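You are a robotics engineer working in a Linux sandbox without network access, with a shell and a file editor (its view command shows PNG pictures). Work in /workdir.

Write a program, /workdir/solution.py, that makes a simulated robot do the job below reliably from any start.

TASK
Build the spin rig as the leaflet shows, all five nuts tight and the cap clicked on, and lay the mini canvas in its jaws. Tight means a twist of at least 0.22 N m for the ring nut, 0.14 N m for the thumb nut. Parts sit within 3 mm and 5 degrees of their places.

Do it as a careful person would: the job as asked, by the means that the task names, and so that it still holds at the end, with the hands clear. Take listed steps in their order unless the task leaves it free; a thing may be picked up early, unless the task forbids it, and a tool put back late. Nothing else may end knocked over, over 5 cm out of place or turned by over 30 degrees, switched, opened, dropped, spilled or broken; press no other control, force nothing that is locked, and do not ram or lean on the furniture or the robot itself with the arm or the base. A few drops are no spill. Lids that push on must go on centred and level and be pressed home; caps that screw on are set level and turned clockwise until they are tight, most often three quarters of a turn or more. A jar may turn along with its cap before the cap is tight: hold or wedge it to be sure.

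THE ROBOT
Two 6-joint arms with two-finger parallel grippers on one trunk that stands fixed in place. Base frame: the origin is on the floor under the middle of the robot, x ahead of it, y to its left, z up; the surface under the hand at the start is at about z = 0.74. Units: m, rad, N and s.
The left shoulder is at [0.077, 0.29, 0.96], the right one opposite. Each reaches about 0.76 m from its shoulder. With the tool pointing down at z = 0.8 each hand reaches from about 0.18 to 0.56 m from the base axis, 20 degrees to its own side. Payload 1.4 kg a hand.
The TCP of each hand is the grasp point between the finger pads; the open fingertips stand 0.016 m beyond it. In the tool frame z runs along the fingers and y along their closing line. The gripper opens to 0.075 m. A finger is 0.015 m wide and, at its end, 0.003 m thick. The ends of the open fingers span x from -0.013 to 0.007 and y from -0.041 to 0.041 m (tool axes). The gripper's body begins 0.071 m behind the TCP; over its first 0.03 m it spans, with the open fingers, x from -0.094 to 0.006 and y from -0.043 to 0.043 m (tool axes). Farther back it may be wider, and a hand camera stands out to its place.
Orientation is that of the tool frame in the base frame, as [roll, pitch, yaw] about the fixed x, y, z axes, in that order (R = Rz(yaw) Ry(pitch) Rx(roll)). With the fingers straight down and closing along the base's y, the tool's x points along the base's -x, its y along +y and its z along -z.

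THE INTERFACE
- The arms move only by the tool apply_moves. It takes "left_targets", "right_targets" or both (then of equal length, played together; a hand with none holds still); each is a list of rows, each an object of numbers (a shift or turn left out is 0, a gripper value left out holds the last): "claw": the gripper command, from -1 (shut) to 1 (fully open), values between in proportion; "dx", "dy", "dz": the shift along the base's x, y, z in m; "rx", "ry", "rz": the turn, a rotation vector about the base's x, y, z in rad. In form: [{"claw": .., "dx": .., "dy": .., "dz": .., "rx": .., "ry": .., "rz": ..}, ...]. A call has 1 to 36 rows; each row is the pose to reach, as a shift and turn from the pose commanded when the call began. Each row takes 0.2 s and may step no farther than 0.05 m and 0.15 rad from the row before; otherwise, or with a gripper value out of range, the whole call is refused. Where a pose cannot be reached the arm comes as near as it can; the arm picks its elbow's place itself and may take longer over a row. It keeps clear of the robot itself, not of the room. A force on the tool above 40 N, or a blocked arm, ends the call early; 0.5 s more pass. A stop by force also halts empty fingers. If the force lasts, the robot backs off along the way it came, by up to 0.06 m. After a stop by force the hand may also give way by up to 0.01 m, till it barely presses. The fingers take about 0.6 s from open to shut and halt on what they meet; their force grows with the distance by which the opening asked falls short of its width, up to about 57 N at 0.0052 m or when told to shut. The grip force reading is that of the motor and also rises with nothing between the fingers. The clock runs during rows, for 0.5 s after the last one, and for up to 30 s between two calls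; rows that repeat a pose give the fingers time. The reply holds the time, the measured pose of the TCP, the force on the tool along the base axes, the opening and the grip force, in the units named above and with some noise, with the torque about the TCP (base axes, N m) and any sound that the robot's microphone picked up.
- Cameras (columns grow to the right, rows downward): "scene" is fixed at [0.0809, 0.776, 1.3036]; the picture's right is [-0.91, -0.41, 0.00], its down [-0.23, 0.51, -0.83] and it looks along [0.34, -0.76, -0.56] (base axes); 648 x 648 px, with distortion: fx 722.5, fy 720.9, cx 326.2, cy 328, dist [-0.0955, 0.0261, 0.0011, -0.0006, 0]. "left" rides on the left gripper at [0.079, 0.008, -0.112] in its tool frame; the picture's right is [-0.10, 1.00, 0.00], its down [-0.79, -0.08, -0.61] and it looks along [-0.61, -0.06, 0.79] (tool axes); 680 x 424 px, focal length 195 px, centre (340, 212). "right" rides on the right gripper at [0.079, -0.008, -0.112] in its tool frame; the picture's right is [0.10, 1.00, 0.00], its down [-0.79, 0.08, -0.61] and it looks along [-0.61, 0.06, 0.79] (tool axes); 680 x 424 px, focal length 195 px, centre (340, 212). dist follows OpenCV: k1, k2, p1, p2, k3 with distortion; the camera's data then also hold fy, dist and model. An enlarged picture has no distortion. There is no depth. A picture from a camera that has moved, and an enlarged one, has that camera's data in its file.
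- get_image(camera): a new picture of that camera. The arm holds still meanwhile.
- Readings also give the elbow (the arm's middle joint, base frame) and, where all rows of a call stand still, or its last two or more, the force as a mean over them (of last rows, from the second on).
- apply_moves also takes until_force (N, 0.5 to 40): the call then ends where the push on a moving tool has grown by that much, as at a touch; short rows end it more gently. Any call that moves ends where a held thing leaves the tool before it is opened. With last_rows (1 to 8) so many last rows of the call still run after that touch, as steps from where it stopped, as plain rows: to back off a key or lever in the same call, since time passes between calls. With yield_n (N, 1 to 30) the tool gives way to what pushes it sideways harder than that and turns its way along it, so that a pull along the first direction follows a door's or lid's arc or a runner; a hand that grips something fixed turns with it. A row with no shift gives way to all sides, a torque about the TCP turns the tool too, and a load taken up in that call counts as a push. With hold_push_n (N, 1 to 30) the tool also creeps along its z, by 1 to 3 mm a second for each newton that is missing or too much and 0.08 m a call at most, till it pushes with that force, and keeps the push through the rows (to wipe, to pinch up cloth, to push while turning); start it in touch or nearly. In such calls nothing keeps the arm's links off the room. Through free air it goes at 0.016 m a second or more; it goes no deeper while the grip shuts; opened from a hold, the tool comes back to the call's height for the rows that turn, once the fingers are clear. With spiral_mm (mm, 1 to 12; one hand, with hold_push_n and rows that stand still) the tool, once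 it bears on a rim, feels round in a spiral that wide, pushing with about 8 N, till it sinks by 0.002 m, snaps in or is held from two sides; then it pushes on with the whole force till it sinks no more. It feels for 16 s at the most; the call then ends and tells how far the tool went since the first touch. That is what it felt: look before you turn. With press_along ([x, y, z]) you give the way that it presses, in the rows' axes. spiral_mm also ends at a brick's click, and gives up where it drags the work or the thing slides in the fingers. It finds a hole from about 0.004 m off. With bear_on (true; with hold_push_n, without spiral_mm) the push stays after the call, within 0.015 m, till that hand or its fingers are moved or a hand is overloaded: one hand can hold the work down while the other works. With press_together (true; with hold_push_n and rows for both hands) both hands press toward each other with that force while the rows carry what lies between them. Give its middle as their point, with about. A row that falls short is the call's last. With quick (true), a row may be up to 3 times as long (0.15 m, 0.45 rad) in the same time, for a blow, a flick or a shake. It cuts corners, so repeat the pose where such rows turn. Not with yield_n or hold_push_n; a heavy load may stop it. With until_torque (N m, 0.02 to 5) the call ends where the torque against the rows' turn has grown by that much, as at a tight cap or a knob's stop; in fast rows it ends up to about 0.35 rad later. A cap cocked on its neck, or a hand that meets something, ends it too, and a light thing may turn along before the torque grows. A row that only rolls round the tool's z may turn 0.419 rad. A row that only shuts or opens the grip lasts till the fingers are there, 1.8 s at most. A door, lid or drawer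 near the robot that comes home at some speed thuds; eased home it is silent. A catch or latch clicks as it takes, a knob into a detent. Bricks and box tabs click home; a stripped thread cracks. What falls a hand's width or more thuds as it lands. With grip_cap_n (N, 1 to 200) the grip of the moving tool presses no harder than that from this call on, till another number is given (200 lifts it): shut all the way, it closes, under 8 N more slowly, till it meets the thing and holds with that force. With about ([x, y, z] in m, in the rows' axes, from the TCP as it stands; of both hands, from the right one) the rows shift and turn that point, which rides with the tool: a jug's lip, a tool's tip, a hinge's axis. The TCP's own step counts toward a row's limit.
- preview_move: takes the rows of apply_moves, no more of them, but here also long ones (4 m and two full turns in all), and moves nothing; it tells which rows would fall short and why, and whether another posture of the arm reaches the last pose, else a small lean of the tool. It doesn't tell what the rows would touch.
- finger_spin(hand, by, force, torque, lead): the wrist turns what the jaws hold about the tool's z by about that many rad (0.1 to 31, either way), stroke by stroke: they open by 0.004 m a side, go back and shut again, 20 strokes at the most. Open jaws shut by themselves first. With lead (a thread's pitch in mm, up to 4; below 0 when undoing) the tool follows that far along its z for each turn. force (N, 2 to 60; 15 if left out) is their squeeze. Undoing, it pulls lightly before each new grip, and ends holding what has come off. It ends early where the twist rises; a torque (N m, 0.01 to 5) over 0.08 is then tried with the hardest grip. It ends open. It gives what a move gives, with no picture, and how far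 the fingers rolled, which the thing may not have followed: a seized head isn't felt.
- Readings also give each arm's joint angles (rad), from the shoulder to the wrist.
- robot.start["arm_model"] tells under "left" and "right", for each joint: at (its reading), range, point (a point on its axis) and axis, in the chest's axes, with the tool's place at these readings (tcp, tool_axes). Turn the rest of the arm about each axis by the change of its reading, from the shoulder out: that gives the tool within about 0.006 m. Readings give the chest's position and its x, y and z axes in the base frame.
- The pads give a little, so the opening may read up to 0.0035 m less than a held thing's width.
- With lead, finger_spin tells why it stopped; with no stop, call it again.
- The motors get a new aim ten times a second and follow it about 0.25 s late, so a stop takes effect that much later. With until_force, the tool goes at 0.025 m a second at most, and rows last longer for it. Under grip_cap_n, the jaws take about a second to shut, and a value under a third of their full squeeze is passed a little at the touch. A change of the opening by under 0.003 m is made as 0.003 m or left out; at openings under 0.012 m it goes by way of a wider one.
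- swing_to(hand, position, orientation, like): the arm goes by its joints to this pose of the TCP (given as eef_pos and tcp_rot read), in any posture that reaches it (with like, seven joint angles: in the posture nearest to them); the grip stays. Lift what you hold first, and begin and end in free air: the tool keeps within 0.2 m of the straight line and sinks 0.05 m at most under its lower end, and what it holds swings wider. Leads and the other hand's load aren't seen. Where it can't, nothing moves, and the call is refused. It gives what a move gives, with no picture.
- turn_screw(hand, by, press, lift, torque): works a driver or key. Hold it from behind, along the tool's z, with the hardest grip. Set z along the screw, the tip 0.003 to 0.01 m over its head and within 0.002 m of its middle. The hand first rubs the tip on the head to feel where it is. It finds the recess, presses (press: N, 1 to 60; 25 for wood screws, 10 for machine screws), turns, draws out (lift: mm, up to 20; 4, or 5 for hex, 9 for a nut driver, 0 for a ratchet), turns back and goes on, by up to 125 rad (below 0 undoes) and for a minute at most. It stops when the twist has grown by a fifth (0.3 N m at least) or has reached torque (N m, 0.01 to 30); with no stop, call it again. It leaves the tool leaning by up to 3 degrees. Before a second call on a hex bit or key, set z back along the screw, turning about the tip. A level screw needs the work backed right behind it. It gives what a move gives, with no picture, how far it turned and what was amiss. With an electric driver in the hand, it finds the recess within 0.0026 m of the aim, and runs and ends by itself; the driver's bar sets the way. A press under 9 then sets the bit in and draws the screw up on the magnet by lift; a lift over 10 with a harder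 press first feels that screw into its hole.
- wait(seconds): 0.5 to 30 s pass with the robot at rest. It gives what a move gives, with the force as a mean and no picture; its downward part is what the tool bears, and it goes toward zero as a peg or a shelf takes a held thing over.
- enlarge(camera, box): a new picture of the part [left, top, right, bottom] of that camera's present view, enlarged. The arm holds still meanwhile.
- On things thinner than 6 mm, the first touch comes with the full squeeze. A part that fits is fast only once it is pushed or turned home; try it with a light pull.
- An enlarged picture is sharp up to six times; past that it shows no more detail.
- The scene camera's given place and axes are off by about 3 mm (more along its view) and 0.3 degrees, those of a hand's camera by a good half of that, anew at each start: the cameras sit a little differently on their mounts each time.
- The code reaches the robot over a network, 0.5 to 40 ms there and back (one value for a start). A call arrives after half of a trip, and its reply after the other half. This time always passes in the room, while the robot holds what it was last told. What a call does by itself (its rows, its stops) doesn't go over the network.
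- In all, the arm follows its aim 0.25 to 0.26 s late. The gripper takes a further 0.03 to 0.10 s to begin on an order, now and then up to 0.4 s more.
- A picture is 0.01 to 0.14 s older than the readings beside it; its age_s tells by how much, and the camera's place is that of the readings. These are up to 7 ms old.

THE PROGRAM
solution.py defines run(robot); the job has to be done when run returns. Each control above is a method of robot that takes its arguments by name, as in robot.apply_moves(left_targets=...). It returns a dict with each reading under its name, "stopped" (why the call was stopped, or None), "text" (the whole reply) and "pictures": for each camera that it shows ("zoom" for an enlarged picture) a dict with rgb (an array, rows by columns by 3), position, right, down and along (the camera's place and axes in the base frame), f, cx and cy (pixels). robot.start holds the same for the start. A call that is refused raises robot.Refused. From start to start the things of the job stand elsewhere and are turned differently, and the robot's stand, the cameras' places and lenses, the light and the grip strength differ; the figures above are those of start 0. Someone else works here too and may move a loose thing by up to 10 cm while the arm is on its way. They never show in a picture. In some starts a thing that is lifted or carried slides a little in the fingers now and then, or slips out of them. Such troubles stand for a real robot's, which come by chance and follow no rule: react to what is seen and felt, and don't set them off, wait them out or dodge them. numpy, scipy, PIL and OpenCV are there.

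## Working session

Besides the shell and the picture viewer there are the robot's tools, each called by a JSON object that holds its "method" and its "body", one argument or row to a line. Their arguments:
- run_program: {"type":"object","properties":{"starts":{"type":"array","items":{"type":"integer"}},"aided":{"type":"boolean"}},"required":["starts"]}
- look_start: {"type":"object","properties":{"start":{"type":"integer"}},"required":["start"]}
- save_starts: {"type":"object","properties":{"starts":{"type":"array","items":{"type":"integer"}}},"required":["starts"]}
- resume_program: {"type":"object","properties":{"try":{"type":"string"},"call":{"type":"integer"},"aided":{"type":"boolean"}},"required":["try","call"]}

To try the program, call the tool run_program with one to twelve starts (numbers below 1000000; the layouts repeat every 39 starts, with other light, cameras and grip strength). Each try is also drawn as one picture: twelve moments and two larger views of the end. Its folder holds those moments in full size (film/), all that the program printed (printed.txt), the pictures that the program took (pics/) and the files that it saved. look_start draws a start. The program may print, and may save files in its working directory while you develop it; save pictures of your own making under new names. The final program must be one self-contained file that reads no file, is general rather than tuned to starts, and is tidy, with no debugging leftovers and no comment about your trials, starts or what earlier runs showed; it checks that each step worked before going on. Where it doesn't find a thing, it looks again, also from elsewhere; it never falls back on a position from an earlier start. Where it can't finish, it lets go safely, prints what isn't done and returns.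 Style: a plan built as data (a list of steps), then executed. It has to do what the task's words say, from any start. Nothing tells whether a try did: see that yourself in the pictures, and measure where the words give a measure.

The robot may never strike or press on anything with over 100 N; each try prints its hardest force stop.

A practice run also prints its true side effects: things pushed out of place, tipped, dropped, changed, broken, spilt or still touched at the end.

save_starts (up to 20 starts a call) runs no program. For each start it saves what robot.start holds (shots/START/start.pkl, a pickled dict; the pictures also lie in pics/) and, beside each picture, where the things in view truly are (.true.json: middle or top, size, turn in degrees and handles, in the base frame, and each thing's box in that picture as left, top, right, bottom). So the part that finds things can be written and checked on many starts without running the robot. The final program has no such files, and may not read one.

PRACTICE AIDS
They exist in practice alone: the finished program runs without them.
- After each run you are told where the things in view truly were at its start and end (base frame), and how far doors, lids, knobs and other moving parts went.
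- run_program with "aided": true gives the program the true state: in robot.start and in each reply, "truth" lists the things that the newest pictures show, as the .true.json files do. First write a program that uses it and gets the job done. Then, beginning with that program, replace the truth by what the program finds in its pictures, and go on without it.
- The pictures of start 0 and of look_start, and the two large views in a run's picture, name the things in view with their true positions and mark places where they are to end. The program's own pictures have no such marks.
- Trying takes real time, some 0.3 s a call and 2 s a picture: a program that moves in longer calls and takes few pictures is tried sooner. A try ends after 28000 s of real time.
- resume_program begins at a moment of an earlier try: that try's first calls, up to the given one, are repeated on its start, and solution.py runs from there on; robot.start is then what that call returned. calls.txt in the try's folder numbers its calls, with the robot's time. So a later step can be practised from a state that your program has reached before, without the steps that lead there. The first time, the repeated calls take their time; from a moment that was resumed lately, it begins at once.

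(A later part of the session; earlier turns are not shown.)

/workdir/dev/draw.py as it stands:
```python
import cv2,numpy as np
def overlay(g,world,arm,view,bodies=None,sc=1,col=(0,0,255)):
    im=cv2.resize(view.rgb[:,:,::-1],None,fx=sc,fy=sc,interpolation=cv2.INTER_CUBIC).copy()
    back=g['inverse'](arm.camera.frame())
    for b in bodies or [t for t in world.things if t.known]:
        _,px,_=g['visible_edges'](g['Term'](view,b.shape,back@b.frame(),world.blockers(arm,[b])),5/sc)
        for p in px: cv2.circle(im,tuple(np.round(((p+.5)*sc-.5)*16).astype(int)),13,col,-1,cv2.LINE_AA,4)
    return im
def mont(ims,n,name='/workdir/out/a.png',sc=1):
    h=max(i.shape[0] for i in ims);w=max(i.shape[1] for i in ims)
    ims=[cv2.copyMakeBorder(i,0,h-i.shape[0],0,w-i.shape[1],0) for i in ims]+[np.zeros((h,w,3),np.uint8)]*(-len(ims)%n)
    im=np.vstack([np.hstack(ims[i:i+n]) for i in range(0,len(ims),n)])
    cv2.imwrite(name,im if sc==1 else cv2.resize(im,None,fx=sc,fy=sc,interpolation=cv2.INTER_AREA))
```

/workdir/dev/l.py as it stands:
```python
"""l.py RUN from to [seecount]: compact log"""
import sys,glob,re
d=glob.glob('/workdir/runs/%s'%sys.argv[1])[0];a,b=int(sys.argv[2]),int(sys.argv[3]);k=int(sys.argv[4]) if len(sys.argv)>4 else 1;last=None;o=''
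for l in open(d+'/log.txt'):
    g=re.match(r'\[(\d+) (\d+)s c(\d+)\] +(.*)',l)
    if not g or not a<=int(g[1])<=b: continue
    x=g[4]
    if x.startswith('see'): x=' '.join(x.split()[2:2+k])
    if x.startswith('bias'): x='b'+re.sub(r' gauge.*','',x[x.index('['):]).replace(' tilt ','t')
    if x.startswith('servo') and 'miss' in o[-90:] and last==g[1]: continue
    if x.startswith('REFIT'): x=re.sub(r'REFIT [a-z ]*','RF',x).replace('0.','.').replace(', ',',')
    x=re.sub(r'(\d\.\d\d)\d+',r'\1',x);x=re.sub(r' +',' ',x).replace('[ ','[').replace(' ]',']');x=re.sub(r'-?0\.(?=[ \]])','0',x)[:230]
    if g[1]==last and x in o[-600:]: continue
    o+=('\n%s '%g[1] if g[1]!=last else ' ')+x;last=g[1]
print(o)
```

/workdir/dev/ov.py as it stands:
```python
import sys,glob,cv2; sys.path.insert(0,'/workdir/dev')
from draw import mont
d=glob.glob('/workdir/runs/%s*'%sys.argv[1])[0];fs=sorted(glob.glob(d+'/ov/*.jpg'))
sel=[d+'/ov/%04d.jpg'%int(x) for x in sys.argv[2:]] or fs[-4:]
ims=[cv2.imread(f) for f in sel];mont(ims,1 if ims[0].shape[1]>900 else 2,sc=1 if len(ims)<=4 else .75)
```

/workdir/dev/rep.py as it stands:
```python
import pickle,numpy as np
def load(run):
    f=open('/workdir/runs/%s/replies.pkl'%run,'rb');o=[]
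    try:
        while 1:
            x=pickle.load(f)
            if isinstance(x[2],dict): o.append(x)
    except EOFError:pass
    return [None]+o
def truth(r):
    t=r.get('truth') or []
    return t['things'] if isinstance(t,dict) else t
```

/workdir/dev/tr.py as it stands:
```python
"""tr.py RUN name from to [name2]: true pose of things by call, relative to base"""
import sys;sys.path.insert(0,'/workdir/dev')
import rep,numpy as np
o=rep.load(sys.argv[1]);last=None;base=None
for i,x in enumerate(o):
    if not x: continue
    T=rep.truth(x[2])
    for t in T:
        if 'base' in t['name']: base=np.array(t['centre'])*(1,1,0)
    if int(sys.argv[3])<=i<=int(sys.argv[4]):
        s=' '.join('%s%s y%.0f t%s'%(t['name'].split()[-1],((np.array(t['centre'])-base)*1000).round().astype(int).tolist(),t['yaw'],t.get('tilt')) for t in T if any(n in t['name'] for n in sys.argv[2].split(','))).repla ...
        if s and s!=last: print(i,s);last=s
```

```bash
cd /workdir; python dev/l.py 062_start48 970 1000 | cut -c1-220 | head -70; python dev/ov.py 062_start48 984 988 991; python dev/tr.py 062_start48 'thumb' 986 1000 | head -20
```

```text
971 nut:0.78/133:0.8 servo [-1.1 0 -1.4] tilt 0.3
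972 shut 19.0 of 19.6
974 nut:0.89/90:0.6 in hand [0.3 0.1 1.2 -0.1 0.7 0] place cost 0.36
977 bar:0.79/175:2.3
978 nut:0.89/65:0.6 miss [-0.4 -2.7 23.8 -1.1 -0.4 0.5] b[-18.5 -13.1 15.6]t0
980 nut:0.77/62:0.6 miss [0 1.3 14.1 0 -0.3 0.1] b[-18.1 -9.5 5.8]t0
982 nut:0.87/63:0.4 miss [1.1 0.7 15.1 0.4 0.1 0] b[-17.1 -10 6.9]t0
984 nut:0.92/61:0.5 miss [0.4 0.2 14.8 0.3 0.4 -0.1] b[-18.1 -10.4 6.3]t0
985 sank 6.9 [0 0.1 7.2 -0.1 0.1 0.1]
986 nut:0.87/61:0.7 miss [-0.6 -0.1 6.5 -0.4 0.3 0] b[-18.8 -10.7 -1.8]t0
987 sank 4.0 [-0.4 -0.6 5.4 -0.2 0.2 -0.1]
988 nut:0.85/60:0.7 miss [-0.9 0 5.9 -0.6 0.5 -0.2] b[-18.7 -9.9 -2.3]t0
991 nut:0.72/83:0.2 RF[.72,.8,.86,.86,.84,.82,.78,.61,.56,.55,.66] [-.2 -.5 7.7 -16.6 -1.7 -1.9] TROUBLE EXC Trouble('the thumb nut does not lie on its seat') @ screw_on:25 slip_on:18 leave:167 check_seat:26 direct 0.82 
994 bar:0.92/77:1.3
995 nut:0.53/110:1.1 kept thumb nut [0.52, 0.58] [-0.3 -0.3 -0.6 -2.1 -1. 0.2]
998 nut:0.50/121:1.6 kept thumb nut [0.49, 0.56] [0 0 0 0 0 0]
999 NEAR thumb nut False [0 0] [1. 0.8] peer [290.2 -129.6] right 90 375 285
```

View /workdir/out/a.png

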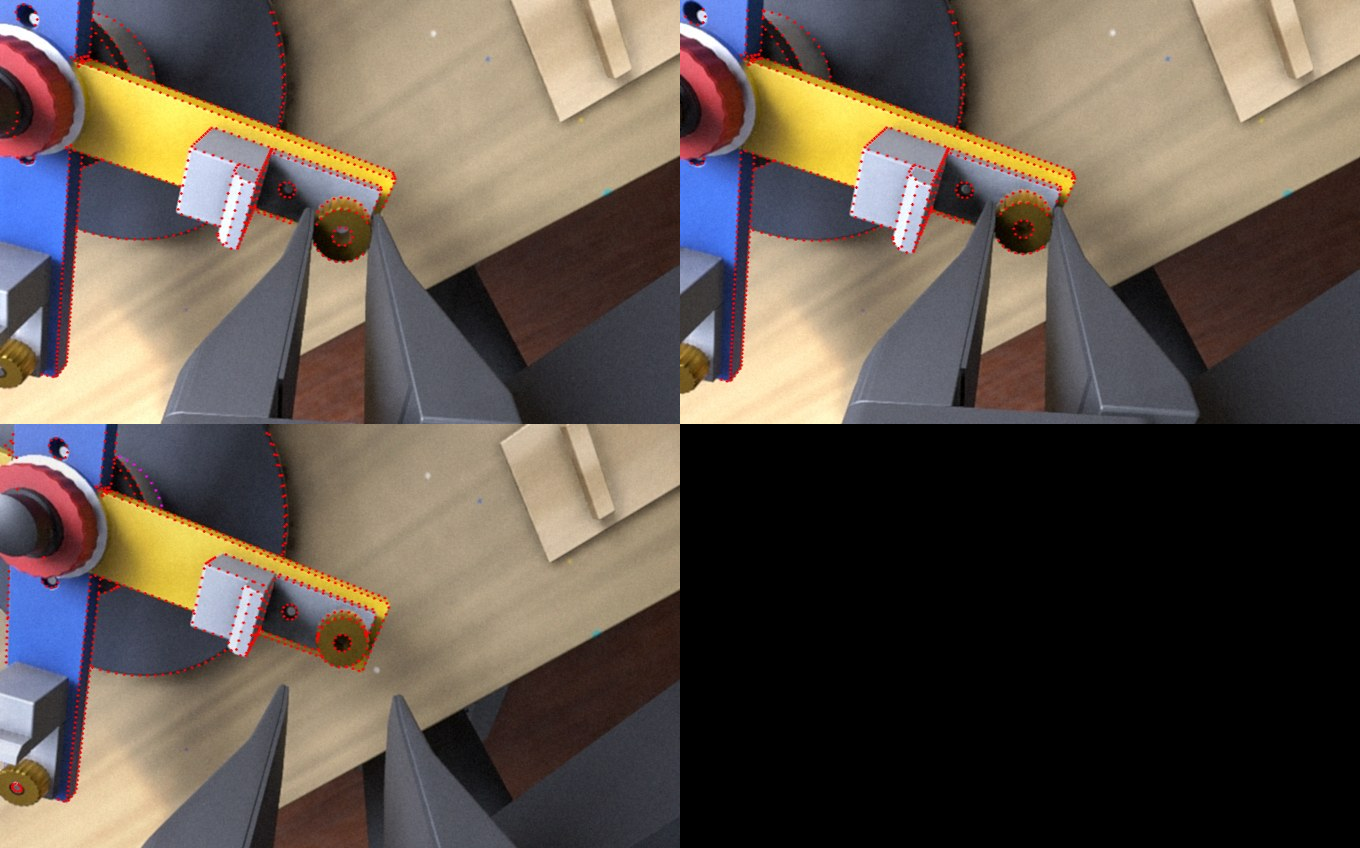

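```bash
cd /workdir; python dev/l.py 062_start59 1136 1150 | cut -c1-220 | head -30; echo; python dev/l.py 062_start69 848 864 | cut -c1-220 | head -30; echo; python dev/l.py 062_start49 1040 1120 | cut -c1-170 | head -70
```

```text
1136 bar:0.96/161:1.5
1137 nut:0.87/63:0.7 miss [-1. -0.5 23.3 -0.5 0.3 -0.1] b[-5.5 -20.4 14.5]t0
1139 nut:0.94/62:0.2 miss [0 0.1 14.2 -0.5 -0.2 0] b[-4.7 -19.9 5.1]t0
1140 sank 6.9 [-0.1 -0.4 6.3 -0.3 0 0]
1141 nut:0.87/60:0.0 miss [0.3 -0.9 6.8 -0.5 0.1 0.1] b[-4. -22. -2.7]t0
1142 sank 4.0 [-0.9 -0.5 5.3 -0.3 0.2 0.1]
1143 nut:0.85/60:0.1 miss [-0.2 -0.8 5.8 -0.4 0.1 0.5] b[-5.3 -21.8 -3.2]t0
1146 nut:0.69/83:0.9 RF[.69,.76,.92] [-.1 .3 7.2 -9.1 6. .] TROUBLE EXC Trouble('the thumb nut does not lie on its seat') @ screw_on:25 slip_on:18 leave:167 check_seat:26 direct 0.82 0.0 approach thumb nut right cost 0.8
1150 bar:0.83/178:0.5


848 nut:0.89/62:0.2 miss [-2.3 -0.8 25.1 0.3 0.2 0] b[6.2 18.1 16.1]t0
850 nut:0.85/59:0.2 miss [-1.9 0.8 13.1 0.3 0.1 -0.2] b[6.6 19.6 4.2]t0
852 nut:0.83/59:0.1 miss [-0.1 0.7 13.3 0.1 0.1 -0.1] b[8.3 19.8 3.9]t0
853 sank 6.9 [0.1 0.3 7.5 0 0.2 0]
854 nut:0.85/60:0.1 miss [0.1 0 6.6 -1.1 0.1 -0.1] b[8.4 19.2 -2.1]t1
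855 sank 4.0 [1.2 -1.4 6.9 -0.4 -0.1 -0.2]
856 nut:0.78/60:0.1 miss [0.1 -0.1 6.4 -1.3 0 0.7] b[8.8 18.2 -1.8]t1
859 nut:0.70/82:2.0 RF[.7,.91] [1.3 -.3 -.2 -1.6 -4.3 -.] TROUBLE EXC Trouble('the thumb nut does not lie on its seat') @ screw_on:25 slip_on:18 leave:167 check_seat:26 direct 1.37 0.0 approach thumb nut right cost 1.38 
862 jaw:0.88/338:1.3
863 nut:0.82/116:0.3


1040 nut:0.72/50:0.7 RF[.72,.9,.93] [2.1 -. -1.9 .5 4. .4] miss [1.6 -0.1 17.4 -3.8 -0.3 -0.1] b[-17.6 9.8 9.1]t0
1042 nut:0.93/56:0.7 miss [1.3 0.3 15.8 0.3 -0.9 -0.1] b[-17.9 9.6 7.6]t0
1044 nut:0.91/56:0.2 miss [-0.9 -0.5 14.2 0 0.2 0.2] b[-20 9.1 5.7]t0
1045 sank 6.9 [0 -1.2 9.3 -0.4 -0.3 -0.7]
1046 nut:0.91/55:0.2 miss [-0.2 -0.4 9.2 -0.2 -0.7 -1.4] b[-19.8 8.4 0.7]t0
1047 sank 6.9 [-0.2 -0.8 8.9 -0.3 -0.6 -1.1]
1048 nut:0.95/55:0.1 miss [-0.1 -0.4 9. -0.2 -1. -1.4] b[-19.8 8.1 1.4]t1
1049 sank 6.8 [-0.4 -1.4 9.3 -0.8 -0.5 -0.9]
1050 nut:0.93/54:0.2 miss [-0.1 -0.3 9. -0.3 -1. -1.5] b[-20.1 8.2 0.5]t1
1051 swept [-0.5 -0.4 9.1 -0.2 -0.6 -0.8]
1052 sank 6.8 [0.1 -0.7 8.8 -0.3 -0.6 -0.8]
1053 nut:0.98/57:0.2 miss [-0.1 -0.6 8.6 -1.3 -0.7 -0.7] b[-19.8 8.9 0.6]t0
1054 dabbed [-1.7 -2.5 8.8 -0.6 -0.1 -0.5]
1055 sank 6.8 [-1.2 -1.8 8.5 -0.6 -0.1 -0.6]
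1056 nut:0.91/57:0.2 miss [-0.2 -0.3 9.1 -0.2 -0.4 -1.4] b[-19.7 7.7 0.7]t1
1057 dabbed [-0.9 -3.1 9.6 -1.1 0.2 -0.8]
1058 sank 6.8 [-0.7 -2.9 9.1 -1. -0.1 -0.6]
1059 nut:0.91/57:0.2 miss [-0.1 -0.4 9.1 -0.9 -0.1 -1.6] b[-20.4 7.5 0.8]t1
1060 swept [0.2 -0.7 9.4 -0.3 -0.5 -0.9]
1062 nut:0.91/57:0.1 miss [-0.1 -0.5 9.8 -0.8 -1.5 -0.1] b[-20.1 7.8 2.2]t1
1064 nut:0.96/57:0.3 miss [0 -0.5 9.8 -0.5 -1.6 -0.2] b[-19.6 7.5 2.8]t2
1066 nut:0.91/57:0.1 miss [0.1 -0.6 9.9 0 -1.7 -0.4] b[-19.9 7.6 2.6]t3
1068 nut:0.93/57:0.1 miss [0.1 0 20.1 1.6 3. -0.1] b[-19. 7.6 12.2]t0
1070 nut:0.95/58:0.1 miss [-1. -0.3 14.3 -0.5 0.6 -0.2] b[-20.3 7.4 6.]t0
1071 sank 6.8 [0.8 -0.7 10.5 -0.3 0 0.1]
1072 nut:0.95/57:0.1 miss [0.4 -0.4 9.4 0.2 -0.9 0.1] b[-19.5 7.2 1.]t1
1073 dabbed [-1.1 -3.4 10.8 -1. 0.3 -0.2]
1074 sank 6.8 [-0.8 -2.6 10 -1.1 -0.1 -0.5]
1075 nut:0.95/57:0.3 miss [0.6 -0.3 9.3 -0.1 -1.1 -2.3] b[-19.7 7. 0.5]t2
1076 dabbed [-0.1 -1.4 10.6 -1.2 -1. -0.7]
1077 sank 6.8 [0 -2.3 10.6 -1.1 -1. -0.7]
1078 nut:0.95/57:0.1 miss [0.6 -0.2 9.6 -1. -1.3 -1.7] b[-19.5 7.2 1.4]t3
1079 swept [0.3 0.2 9.7 0 -0.3 -0.2]
1080 sank 6.8 [0.8 -0.9 9. -0.4 -0.5 -0.4]
1081 nut:0.90/58:0.3 miss [0.6 -0.8 8.6 -2.1 -0.4 -0.6] b[-19.8 7.4 0]t2
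1082 dabbed [0.7 -0.2 8.5 -0.8 -0.6 -0.9]
1083 sank 6.8 [-0.2 -1.9 8.9 -0.7 -0.5 -0.9]
1084 nut:0.95/57:0.2 miss [0.6 -0.3 8.8 -0.3 -0.8 -1.3] b[-19.9 6.4 0.5]t2
1085 dabbed [0.5 -0.9 9.2 -0.2 -0.7 -0.2]
1087 nut:0.91/57:0.1 miss [0.6 -0.5 9.5 -0.9 -1.4 -0.3] b[-19.8 5.8 1.8]t3
1089 nut:0.97/58:0.4 miss [-1.8 0 15.1 -0.2 1.2 0.4] b[-21.1 6.6 10.2]t0
1091 nut:0.93/58:0.5 miss [0.5 0.2 14.8 0.1 0.3 0.3] b[-19. 6.9 9.1]t0
1092 sank 6.8 [0.4 0.2 9.4 0 0.2 0]
1093 nut:0.90/58:0.1 miss [0.6 -0.1 11.9 1. 1.6 0] b[-19.4 7. 3.5]t0
1094 swept [2.1 3.1 9.5 1. -0.8 0.1]
1095 sank 6.8 [1.1 -1.6 8.9 -0.6 -0.5 -0.5]
1096 nut:0.93/58:0.6 miss [0.7 0.4 8.9 1.2 -0.9 -1.6] b[-19.9 7.1 -0.1]t3
1097 dabbed [0.1 -1.1 9.6 -0.6 -0.9 -0.8]
1098 sank 6.8 [0.1 -1.4 9.3 -0.8 -0.9 -0.9]
1099 nut:0.88/58:0.1 miss [0.6 0.2 9. -0.7 -1.2 -1.9] b[-20.5 7.2 0.5]t3
1100 dabbed [0.1 -2.9 9.7 -0.5 -0.6 -0.6]
1101 sank 6.8 [0.2 -2.1 9.3 -0.5 -0.7 -0.8]
1102 nut:0.88/58:0.1 miss [0.6 0 8.7 -0.9 -0.9 -2.] b[-19. 6.8 -0.2]t2
1103 swept [0.3 -0.2 8.4 -0.2 -0.6 -0.7]
1104 sank 6.8 [0.2 -0.3 7.9 -0.2 -0.7 -0.7]
1105 nut:0.95/58:0.2 miss [0.5 0.3 8.6 0.3 -0.5 -0.7] b[-19.2 6.9 -0.1]t2
1106 dabbed [0.1 -2.3 9.7 -0.9 -0.8 -0.5]
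1108 nut:0.88/58:0.4 miss [0.6 -0.3 9.3 -1.8 -1.7 1.] b[-19.4 6. 0.7]t2
1110 nut:0.95/58:0.2 miss [0.6 -0.5 9.7 -1.4 -1.7 1.] b[-18.3 5.9 2.1]t3
1112 nut:0.98/58:0.4 miss [-1.2 -0.7 18.8 1.2 3. 0.5] b[-20.4 5.9 11.4]t0
1114 nut:0.95/59:0.1 miss [-0.9 -0.5 13.9 0.1 0.7 -0.1] b[-20.5 6.4 5.9]t0
1115 sank 6.8 [0.6 -0.7 9.7 -0.4 -0.3 -0.3]
1116 nut:0.91/58:0.2 miss [0.2 -0.2 8.8 0.4 -1.1 -0.9] b[-19.4 7.2 0.7]t1
1117 dabbed [-0.2 -4.7 10.2 -1.4 -0.3 -0.4] TROUBLE EXC Trouble('the thumb nut does not go down onto its seat') @ screw_on:25 slip_on:17 sink:133 pass_below:125
1119 nut:0.83/90:0.3 place cost 0.45
```

```bash
cd /workdir; cat dev/l.py; ls runs | sed 's/_start.*//' | uniq -c | tail -12; ls runs/062_start48 | head -20; for f in runs/05[5-9]_*/log.txt runs/062_*/log.txt; do grep -H -B3 -E "does not lie on its seat|is not on the rig" $f | grep -E "REFIT|kept|Trouble|Dropped" | cut -c1-230; done 2>/dev/null | head -40
```

```text
"""l.py RUN from to [seecount]: compact log"""
import sys,glob,re
d=glob.glob('/workdir/runs/%s'%sys.argv[1])[0];a,b=int(sys.argv[2]),int(sys.argv[3]);k=int(sys.argv[4]) if len(sys.argv)>4 else 1;last=None;o=''
for l in open(d+'/log.txt'):
    g=re.match(r'\[(\d+) (\d+)s c(\d+)\] +(.*)',l)
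    if not g or not a<=int(g[1])<=b: continue
    x=g[4]
    if x.startswith('see'): x=' '.join(x.split()[2:2+k])
    if x.startswith('bias'): x='b'+re.sub(r' gauge.*','',x[x.index('['):]).replace(' tilt ','t')
    if x.startswith('servo') and 'miss' in o[-90:] and last==g[1]: continue
    if x.startswith('REFIT'): x=re.sub(r'REFIT [a-z ]*','RF',x).replace('0.','.').replace(', ',',')
    x=re.sub(r'(\d\.\d\d)\d+',r'\1',x);x=re.sub(r' +',' ',x).replace('[ ','[').replace(' ]',']');x=re.sub(r'-?0\.(?=[ \]])','0',x)[:230]
    if g[1]==last and x in o[-600:]: continue
    o+=('\n%s '%g[1] if g[1]!=last else ' ')+x;last=g[1]
print(o)
      1 051
      1 052
      1 053
      1 054
      8 055
      8 056
     10 057
      2 058
     12 059
     11 060
     10 061
     12 062
calls.txt
film
film.png
lags.txt
log.txt
ov
pics
printed.txt
replies.pkl
solution.py
src
start.pkl
state_0.pkl
state_103.pkl
state_1147.pkl
state_1257.pkl
state_1276.pkl
state_140.pkl
state_1433.pkl
state_1439.pkl
runs/056_start6/log.txt-[105 169s c54]   REFIT ball cage [0.0, 0.0, 0.0, 0.0, 0.0, 0.0, 0.0, 0.0, 0.0, 0.0, 0.0, 0.0] [ 0.  0.  0.  0. -0. -0.]
runs/056_start6/log.txt:[105 169s c54] TROUBLE EXC Dropped('the ball cage is not on the rig') @ slip_on:18 leave:153 check_seat:24
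runs/056_start7/log.txt-[155 245s c46]   REFIT bearing washer [0.81, 0.78, 0.75, 0.73, 0.63, 0.37, 0.36, 0.24, 0.36, 0.32, 0.31] [-0.8 -0.   3.5  0.3 -0.3 -0. ]
runs/056_start7/log.txt:[155 245s c46] TROUBLE EXC Trouble('the bearing washer does not lie on its seat') @ slip_on:18 leave:153 check_seat:21
runs/056_start8/log.txt-[579 863s c120]   REFIT cap [0.84, 1.0] [-0.4 -0.4 -2.  -3.7  4.7  0. ]
runs/056_start8/log.txt:[579 863s c120] TROUBLE EXC Trouble('the cap does not lie on its seat') @ click_on:38 leave:153 check_seat:21
runs/059_start10/log.txt-[129 324s c144]   kept ball cage [0.0, 0.0, 0.0, 0.0, 0.0, 0.0, 0.0, 0.0, 0.0, 0.0, 0.0, 0.0, 0.0] [0. 0. 0. 0. 0. 0.]
runs/059_start10/log.txt:[129 324s c144] TROUBLE EXC Dropped('the ball cage is not on the rig') @ slip_on:18 leave:165 check_seat:30
runs/059_start13/log.txt-[290 422s c105]   kept lower bar [0.15, 0.18, 0.17, 0.13, 0.15, 0.15, 0.2, 0.15, 0.2, 0.18] [0. 0. 0. 0. 0. 0.]
runs/059_start13/log.txt:[290 422s c105] TROUBLE EXC Dropped('the lower bar is not on the rig') @ slip_on:18 leave:165 check_seat:30
runs/059_start16/log.txt-[1607 2216s c302]   REFIT thumb nut [0.23, 0.81, 0.82] [-5.   0.4  0.6 -0.  -0.8  0. ]
runs/059_start16/log.txt:[1607 2216s c302] TROUBLE EXC Trouble('the thumb nut does not lie on its seat') @ screw_on:27 tighten:122 check_seat:24
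runs/059_start39/log.txt-[758 1084s c162]   kept thumb nut [0.25, 0.36, 0.34] [0. 0. 0. 0. 0. 0.]
runs/059_start39/log.txt:[758 1084s c162] TROUBLE EXC Dropped('the thumb nut is not on the rig') @ screw_on:27 tighten:122 check_seat:30
runs/062_start48/log.txt-[991 1371s c199]   REFIT thumb nut [0.72, 0.8, 0.86, 0.86, 0.84, 0.82, 0.78, 0.61, 0.56, 0.55, 0.66] [ -0.2  -0.5   7.7 -16.6  -1.7  -1.9]
runs/062_start48/log.txt:[991 1371s c199] TROUBLE EXC Trouble('the thumb nut does not lie on its seat') @ screw_on:25 slip_on:18 leave:167 check_seat:26
runs/062_start49/log.txt-[1683 2510s c357]   REFIT thumb nut [0.66, 0.79, 0.85, 0.52, 0.51, 0.77, 0.84, 0.84, 0.86, 0.49, 0.46] [  0.4  -0.7   6.8 -17.4   3.2   3.2]
runs/062_start49/log.txt:[1683 2510s c357] TROUBLE EXC Trouble('the thumb nut does not lie on its seat') @ screw_on:25 slip_on:18 leave:167 check_seat:26
runs/062_start59/log.txt-[1146 1518s c212]   REFIT thumb nut [0.69, 0.76, 0.92] [-0.1  0.3  7.2 -9.1  6.   0. ]
runs/062_start59/log.txt:[1146 1518s c212] TROUBLE EXC Trouble('the thumb nut does not lie on its seat') @ screw_on:25 slip_on:18 leave:167 check_seat:26
runs/062_start59/log.txt-[1552 2072s c269]   REFIT canvas [0.17, 0.81, 0.98] [ 0.2 -1.2  7.4 -2.1  4.1 -0.9]
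runs/062_start59/log.txt:[1552 2072s c269] TROUBLE EXC Trouble('the canvas does not lie on its seat') @ lay_in:50 leave:167 check_seat:26
runs/062_start69/log.txt-[859 1186s c163]   REFIT thumb nut [0.7, 0.91] [ 1.3 -0.3 -0.2 -1.6 -4.3 -0. ]
runs/062_start69/log.txt:[859 1186s c163] TROUBLE EXC Trouble('the thumb nut does not lie on its seat') @ screw_on:25 slip_on:18 leave:167 check_seat:26
```

```bash
cd /workdir; python dev/l.py 062_start55 492 514 6 | cut -c1-260 | head -30; ls runs/062_start55/ov | tr '\n' ' ' | sed 's/.jpg//g; s/.png//g' | grep -o -E '\b0?(49|50|51)[0-9]\b' | tr '\n' ' '; sed -n 120,196p src/j_move.py
```

```text
492 ! apply_moves {'until_torque': 0.1} stopped in row 22 (right hand): the torque grew by the amount asked; the commanded pose is now the measured one stroke 120 of 210 Tz -0.30 0.10 h 0.5 total 1168
498 twist [0.0, 0.0, 0.27, 0.35, 0.3, 0.42, 0.47]
504 bar:0.23/364:7.4 bar:0.94/136:7.4 base:0.89/79:7.9 hub:0.82/77:7.6 sleeve:1.00/12:7.7 nut:0.97/106:7.3 RIG? 0 0.42
505 bar:0.24/368:7.6 bar:0.97/136:7.6 base:0.86/78:8.0 hub:0.83/77:7.7 sleeve:1.00/12:7.8 nut:0.99/96:7.4 RIG? 1 0.43
506 scan 4.0 54.19
507 bar:0.25/370:7.5 bar:0.97/136:7.5 base:0.83/86:8.1 hub:0.85/78:7.6 sleeve:1.00/12:7.9 nut:0.99/106:7.3 RIG? 2 0.44
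508 bar:0.25/370:7.5 bar:0.96/136:7.5 base:0.84/87:8.0 hub:0.83/77:7.6 sleeve:1.00/12:7.9 nut:0.99/106:7.3 RIG? 3 0.44
509 NEAR base True [7.3 -0.4] [1. 0.7] TROUBLE EXC Trouble('the rig was not where it had been') @ screw_on:27 tighten:141 inspect:83 watch_rig:62 TROUBLE EXC Trouble('no ring nut was found') @ screw_on:25 slip_on:14 fetch:172 best_errand:147 loose_things:136 F
511 COST {'enlarge': array([171. , 111.1, 0]), 'swing_to': array([6. , 24.4, 4.7]), 'apply_moves': array([295. , 2291.9, 718.5]), 'get_image': array([39. , 26.1, 0])} END
0490 0504 0505 0507 0508 
def travel(world, arm, goal):
    """Takes the arm to these joint angles through free air."""
    if np.abs(goal - arm.joints()).max() > 0.004:
        corners = route(world, arm, goal)
        path = [a + np.outer(eased(int(1.5 * stride(arm, a, b)) + 2), b - a) for a, b in zip(corners, corners[1:])]
        checked(arm, arm.follow(np.vstack(path)))
        if arm.held:
            arm.held.doubt(doubts(0.3, 0.3, 0.7, 0.3))


def line_to(arm, tool, pace):
    """Joint angles for a straight move of the tool, at most pace far a row."""
    start = arm.frame()
    step = gap(tool, start)
    count = int(1.3 * max(length(step[:3]) / pace, length(step[3:]) / (8 * pace))) + 1
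    return arm.joints_for(np.array([nudged(start, share * step) for share in eased(count)]))


def glide(arm, tool, pace=0.015, **options):
    """Takes the tool straight to this pose."""
    checked(arm, arm.follow(line_to(arm, tool, pace), **options))


def backed(tools, distance):
    return tools @ pose((0, 0, -distance))


def raised(tools, distance):
    return pose(distance * UP) @ tools


def draw_away(world, arm, lift):
    """Lifts the hand, edging away from what stands close and out from under what hangs over its load."""
    def way(aside):
        far = length(aside) > 0.02
        corners = [0 * UP] + [0.008 * UP, aside + 0.008 * UP] * far + [aside + lift * UP]
        shifts = [a + share * (b - a) for a, b in zip(corners, corners[1:]) for share in eased(int(length(b - a) / 0.009) + 2)]
        return arm.joints_for(np.array([shifted(arm.frame(), shift) for shift in shifts]))

    def merit(aside):
        rooms = np.minimum(room_on_way(world, arm, way(aside)), 0.01)
        return rooms.mean() + 3 * min(rooms[2:].min(), 0) - 0.04 * length(aside) + min(arm.leeway(way(aside)).min() - 0.02, 0)
    ring = np.array([(np.cos(a), np.sin(a), 0) for a in np.arange(8) * np.pi / 4])
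    aside = max([0 * UP, *(0.018 * ring)], key=merit)
    if room_on_way(world, arm, way(aside))[2:].min() < 0.001:
        aside = max([aside, *(0.045 * ring), *(0.08 * ring)], key=merit)
    checked(arm, arm.follow(way(aside)))


def open_hand(arm):
    if arm.held:
        arm.held.put(None, arm.held.frame(), doubts(1.5, 1.5, 2, 2))
    arm.held = arm.grasp = None
    if arm.claw == -1:
        arm.open_to(max(arm.opening, 0.014) + 2 * FINGER_GAP)


def let_go(arm):
    """Opens the fingers and draws the hand back."""
    open_hand(arm)
    glide(arm, backed(arm.frame(), STANDOFF))


def back_off(world, arm):
    """Takes a hand into free air: an empty one backward, a full one upward till its load is off the rig's pegs."""
    if arm.held:
        *aside, height = carry(inverse(world.one(BASE).frame()), arm.held.frame()[:3, 3])
        wanted = 0.115 if length(aside) < 0.14 else 0.04
        if height < wanted - 0.005:
            glide(arm, raised(arm.frame(), wanted - height), 0.005, free=False)
    elif arm.grasp or arm.claw == -1 or finger_room(world, arm) < 0.01:
        let_go(arm)


def park(world, arm):
    travel(world, arm, arm.in_range(arm.joints_for(PARK[arm.side])))
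```

```bash
cd /workdir; python dev/ov.py 062_start55 490 504; python dev/l.py 062_start55 440 491 6 | cut -c1-200 | tail -22; python dev/tr.py 062_start55 'lower,upper,hub,base' 486 506 | tail -8 | cut -c1-260
```

```text
453 shut 34.9 of 36.0
454 brisk 210 Tz 0.05 h 4.4 [6.8 2. -0.5] w 34.9
457 bar:0.96/431:1.1 base:0.87/83:0.9 bar:0.97/155:1.0 hub:0.68/92:0.8 sleeve:1.00/4:0.9 nut:0.88/163:0.7 servo [-0.9 4.9 0.6] tilt 1.9
459 bar:0.95/419:2.1 bar:1.00/142:2.1 base:0.91/81:2.1 hub:0.76/96:2.3 sleeve:1.00/5:2.0 nut:0.87/165:2.4 servo [0.3 2.7 1.3] tilt 0.5
461 bar:0.95/426:0.7 base:0.91/80:0.8 bar:0.99/147:0.8 hub:0.68/95:0.8 sleeve:1.00/4:0.8 nut:0.83/166:0.8 servo [0.5 1.5 1.1] tilt 0.4
462 shut 34.6 of 36.0
463 brisk 210 Tz 0.10 h 3.8 [6.1 1.5 -0.8] w 34.6
466 bar:0.94/430:1.2 base:0.88/82:1.1 bar:1.00/157:1.1 hub:0.79/92:1.0 sleeve:1.00/4:1.1 nut:0.89/151:1.1 servo [-0.6 3.3 -1.1] tilt 0.7
468 bar:0.95/423:1.7 bar:1.00/144:1.7 base:0.90/80:1.7 hub:0.74/97:1.7 sleeve:1.00/4:1.6 nut:0.89/152:1.9 servo [0.3 1.3 -0.3] tilt 0.3
469 shut 34.9 of 36.0
470 brisk 210 Tz 0.10 h 3.0 [5.5 1.7 -1.7] w 34.9
473 bar:0.95/426:1.0 bar:0.96/161:0.9 base:0.92/79:1.0 hub:0.77/99:0.9 sleeve:1.00/4:1.0 nut:0.84/148:1.0 servo [-0.4 1.2 -0.5] tilt 0.5
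474 shut 35.0 of 36.0
475 brisk 210 Tz 0.05 h 2.1 [5.6 1.6 0.6] w 35.0
478 bar:0.96/417:0.8 base:0.95/84:0.8 bar:0.99/153:0.8 hub:0.83/98:0.7 sleeve:1.00/3:0.8 nut:0.88/128:0.7 servo [-1.2 5.1 0.2] tilt 0.5
480 bar:0.96/430:2.2 bar:0.99/143:2.1 base:0.88/81:2.1 hub:0.84/98:2.1 sleeve:1.00/3:2.0 nut:0.93/135:2.3 servo [-1.4 2.2 -0.5] tilt 0.4
482 bar:0.95/415:0.5 base:0.90/79:0.5 bar:0.99/146:0.5 hub:0.83/102:0.6 sleeve:1.00/3:0.5 nut:0.87/141:0.7 servo [0.4 0.6 1.7] tilt 0.5
483 shut 34.1 of 36.0
485 stroke 209 of 209 Tz 0.05 0.10 h 1.4 total 1048
488 bar:0.96/423:0.8 base:0.91/82:1.0 bar:1.00/153:0.7 hub:0.84/101:0.8 sleeve:1.00/2:1.0 nut:0.82/105:0.8 servo [0.1 2.6 -0.5] tilt 0.6
490 bar:0.97/425:1.8 bar:0.97/144:1.8 base:0.90/79:1.6 hub:0.82/102:1.7 sleeve:1.00/3:1.5 nut:0.88/112:1.8 servo [-0.1 0.4 -1.1] tilt 0.2
491 shut 34.8 of 36.0
486 base[0,0,786] y164 t0 hub[0,1,805] y42 t1 bar[0,1,807] y43 t1 bar[0,1,808] y-46 t1
487 base[0,0,786] y164 t0 hub[0,1,805] y47 t1 bar[0,1,807] y46 t1 bar[0,1,808] y-46 t1
491 base[0,0,786] y164 t0 hub[0,1,805] y46 t1 bar[0,1,807] y46 t1 bar[0,1,808] y-46 t1
492 base[0,0,786] y164 t0 hub[-1,1,806] y41 t1 bar[0,1,808] y43 t1 bar[0,1,808] y-46 t1
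496 base[0,0,786] y164 t0 hub[-1,0,806] y41 t1 bar[0,1,808] y43 t1 bar[0,1,808] y-46 t1
500 base[0,0,786] y164 t0 hub[-1,1,806] y41 t1 bar[0,1,808] y43 t1 bar[0,1,808] y-46 t1
502 base[0,0,786] y164 t0 hub[0,0,805] y41 t0 bar[0,1,807] y43 t0 bar[0,1,807] y-46 t0
```

View /workdir/out/a.png

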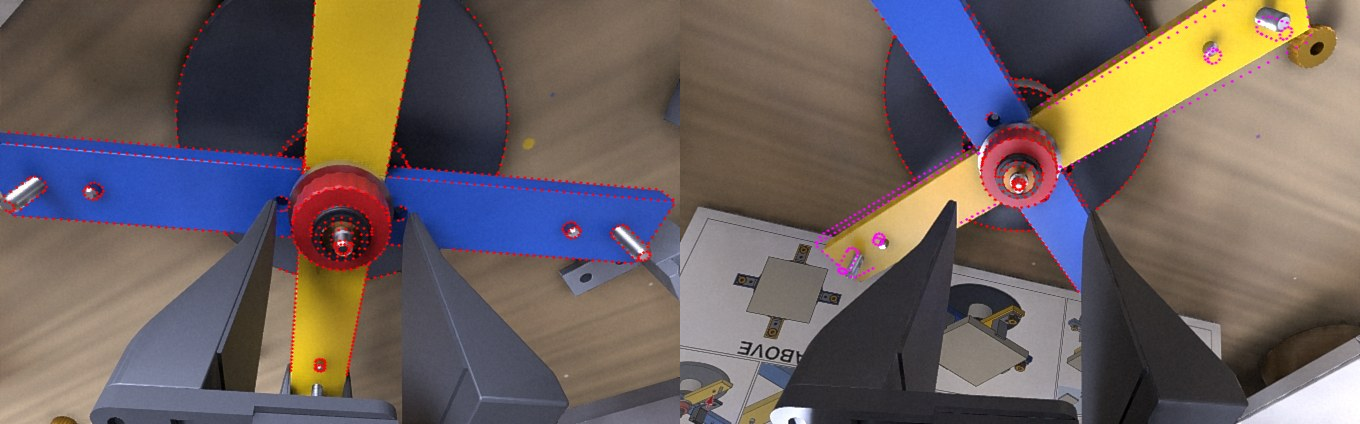

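```bash
cd /workdir; python dev/l.py 062_start57 368 384 1 | cut -c1-200 | head -14; echo; python dev/l.py 062_start57 606 676 1 | cut -c1-200 | head -60; cat src/p_room.py
```

```text
368 peer [590.8 415.2] left 159 20 5
371 bar:0.86/191:3.0
373 peer [590.8 415.2] left 159 15 5
375 canvas:1.00/209:2.0
377 peer [650 420] left 141 314 172
379 bar:0.82/251:1.7
381 TROUBLE EXC Trouble('the jaw was not where it had been') @ make_room_for_rotor:69 move_aside:21 set_down:123 inspect:98 STEP 9 slip on (lower bar) direct 1.28 0.0 approach lower bar left cost 1.28
384 bar:0.89/253:1.8


606 cap:0.93/111:0.6 servo [0.2 -0.1 -0.3] tilt 0.1
607 shut 16.8 of 18.0
609 cap:0.93/57:0.4 in hand [-0.2 0 0.2 0.1 -0.3 0] place cost 0.84
612 bar:0.85/246:3.2
613 cap:0.97/38:0.2 miss [-4.9 -0.3 17.9 -0.9 0.5 0.1] b[-4.7 -0.2 35.9]t0
615 cap:1.00/37:0.2 miss [-0.5 -0.6 10.8 0.1 -0.4 0.2] b[-0.4 -0.6 28.8]t0
617 cap:1.00/37:0.2 miss [-0.7 -0.5 11.1 0.3 -0.3 0.1] b[-0.6 -0.5 29.1]t0
619 cap:0.97/37:0.1 miss [-0.4 -0.1 10.3 -0.2 0 0.1] b[-0.2 -0.1 28.3]t0
621 felt [5.2 1.8 5.4 0.1 -0.1 0.1]
622 sank 1.4 [3.8 1. 5.4 0.6 -0.6 -0.4]
623 cap:0.97/37:0.1 miss [3.6 1.1 5.3 0.6 -0.6 -0.3] b[3.7 1.1 23.3]t0
624 swept [5.3 -7.8 -0.8 -1.6 -0.7 -0.6]
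625 sank 1.4 [6.9 -7.5 -0.3 -1.3 -1. -0.8]
626 cap:1.00/34:0.2 miss [7.9 -9.3 -0.4 -1.9 -1.1 -0.9] TROUBLE EXC Trouble('the cap has gone down beside its seat') @ click_on:35 sink:133 pass_below:117 obs2:67 observe:68
628 cap:0.98/57:0.6 place cost 0.81
631 bar:0.87/237:1.6
632 cap:0.97/38:0.1 miss [-0.8 0.1 20.7 0.1 0 0.1] b[-0.6 0.1 38.7]t0
634 cap:0.97/37:0.2 miss [-0.2 -0.4 8.7 -0.2 -0.1 0.1] b[-0.1 -0.3 26.7]t0
636 felt [4.8 2. 5.3 0.5 0 0]
637 sank 1.4 [4.1 2. 5.4 0.9 -0.7 -0.2]
638 cap:0.97/37:0.4 miss [4.2 1.9 5.3 0.9 -0.6 -0.2] b[4.3 1.9 23.3]t0
639 swept [8.8 -2.9 2.3 -0.5 -1.3 -1.2]
640 sank 1.4 [9.7 -2.7 3.1 -0.3 -1.5 -1.1]
641 cap:0.97/36:0.1 miss [11.2 -4.2 2.8 -0.5 -1.5 -1.3] b[11.2 -4.1 20.8]t0
642 sank -0.5 [11.3 -3.6 2.4 -0.2 -1.8 -0.8]
643 cap:1.00/36:0.2 miss [11.3 -3.8 2.5 -0.5 -1.8 -0.8] b[11.3 -3.7 20.5]t0
644 pressed 4 [10.6 -5.1 1.1 -0.9 -1.7 -0.8] [-7.4 -6.8 5.6] 
645 pressed 8 [10.2 -6. -0.2 -1.3 -1.6 -0.8] [2.1 0.8 11.5] 
646 pressed 12 [9.4 -7.2 -1.5 -1.6 -1.2 -0.8] [-4.8 -4.3 13.6] 
647 pressed 16 [9.1 -9. -3.5 -1.8 -1. -0.9] [1.4 0.1 19.4] 
648 pressed 20 [7.8 -9.9 -5.4 -2. -0.7 -0.9] [-0.3 -0.3 22.8] 
649 pressed 24 [6.9 -10.4 -9.2 -2.2 -0.5 -0.8] [2.6 2.7 27.] 
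650 pressed 28 [6.3 -11.1 -11.3 -2.4 -0.3 -0.8] [3. 2.4 30.7] 
651 pressed 32 [5.6 -11.4 -13. -2.6 -0.1 -0.8] [-3. -1.6 33.5] 
652 TROUBLE EXC Trouble('the cap did not click') @ click_on:37
653 set down [245. -150 740] 0.48 7.61e-15
655 board:0.81/205:1.4
656 cap:0.91/56:0.8
659 ! apply_moves {} heard: thud
660 ! apply_moves {} heard: thud
661 cap:0.12/86:9.5 kept cap [0.15, 0.1] [0 0 0 0 0 0]
662 NEAR cap False [0 0] [1. 0.7] peer [245.7 -149.5] right 110 345 298
664 board:0.96/222:1.9
666 peer [245.7 -149.5] right 110 47 42
668 board:0.94/144:0.7
670 peer [245.7 -149.5] right 110 5 1
672 board:0.94/219:0.8
674 TROUBLE EXC Trouble('the cap was not where it had been') @ free_hands:112 set_down:123 inspect:98 approach cap right cost 1.18 6
# ---------------------------------------------------------------- making room for the rig

COLUMN = Shape().drum(80, 0, 10).drum(29, 10, 60).drum(11, 60, 92)
ROTOR_CROSS = Shape().block(-130, 130, -17, 17, 52, 106).block(-17, 17, -130, 130, 52, 106)
COLLAR_GRASPS = pinches(36, 14, 0, range(0, 360, 15), 55)
CLEAR_OF_PLATFORM, MOST_SLIDE = 0.315, 0.036


def move_aside(world, shape, frames):
    """Moves those small parts aside that this shape, in most of these poses, would put out of the hands' reach."""
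    for thing in world.things:
        if thing.known and not thing.fitted and thing.kind in GRASPS and not thing.kind.large and not thing.has_fallen():
            onward, later = anyhow(world, thing), []
            for frame in frames:
                with world.sparing(shape, frame):
                    later.append(errand_for(world, thing, onward).cost)
            if np.median(later) > max(BEARABLE_COST, errand_for(world, thing, onward).cost + 1):
                errand = cheapest(stagings(world, thing, onward, [0.0]), 0)
                LOG('make room', thing.kind.name, later, errand.cost)
                if errand.cost < min(later) + STAGING_COST:
                    set_down(world, carry_out(world, errand), *errand.spots)


def best_slide(world):
    """The shift that takes the base so far from the robot that the bars can turn past its platform."""
    base = world.one(BASE)
    lack = CLEAR_OF_PLATFORM - base.frame()[0, 3]
    if lack <= 0 or world.base_slid:
        return np.zeros(3)
    shifts = np.array([(x, y, 0) for x in np.arange(0, 0.04, 0.005) for y in np.arange(-0.03, 0.031, 0.005) if np.hypot(x, y) < MOST_SLIDE])
    solids = [(thing.shape, thing.frame(), 0.0) for thing in world.things if thing.known and thing is not base]
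    free = room([Mover(base.shape, np.array([shifted(base.frame(), shift) for shift in shifts]), 0.008, 0.0)], solids, False)
    return shifts[np.argmax(np.minimum(shifts[:, 0], lack + 0.008) + 2 * np.minimum(free, 0.012) + 0.1 * free - 0.05 * np.abs(shifts[:, 1]))]


def slide_base(world, shift):
    """Takes the base by its collar and slides it."""
    base, choices = world.one(BASE), []
    for arm in world.arms:
        costs = (rate_grasps(arm, base.frame()[None], COLLAR_GRASPS, obstacles(world, arm), STANDOFF)
                 + rate_grasps(arm, shifted(base.frame(), shift)[None], COLLAR_GRASPS, obstacles(world, arm, [base]), STANDOFF))
        choices += [Choice(cost + grasp.cost, arm, grasp) for cost, grasp in zip(costs[:, 0], COLLAR_GRASPS)]
    cost, arm, grasp, _ = min(choices, key=lambda choice: choice.cost)
    LOG('slide base', shift * 1000, arm.side, cost)
    if cost < np.inf:
        stand_before(world, arm, base, grasp)
        grip(world, arm, base, grasp)
        before, world.base_slid, aim, slid = arm.frame(), True, np.zeros(3), np.zeros(3)
        for _ in range(2):
            aim += shift - slid
            glide(arm, shifted(before, aim + 0.004 * UP), 0.004, free=False)
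            slid = gap(arm.frame(), before)[:3] * (1, 1, 0)
            LOG('  slid', gap(arm.frame(), before) * ([1000] * 3 + [57.3] * 3), arm.force)
        glide(arm, shifted(before, 0.95 * slid), 0.004, free=False)
        base.local = shifted(base.local, 0.95 * slid)
        base.doubt(doubts(4, 0, 0, 0))
        let_go(arm)
        inspect(world, arm, base)
        LOG('  base at', base.frame()[:3, 3] * 1000)


def make_room_for_column(world, step):
    move_aside(world, COLUMN, [shifted(world.one(BASE).frame(), best_slide(world))])
    if best_slide(world).any():
        slide_base(world, best_slide(world))


def make_room_for_rotor(world, step):
    move_aside(world, ROTOR_CROSS, [world.one(HUB).frame() @ upright(0, 0, -HUB_SEAT * MM, yaw * DEG) for yaw in (0, 30, 60)])
```

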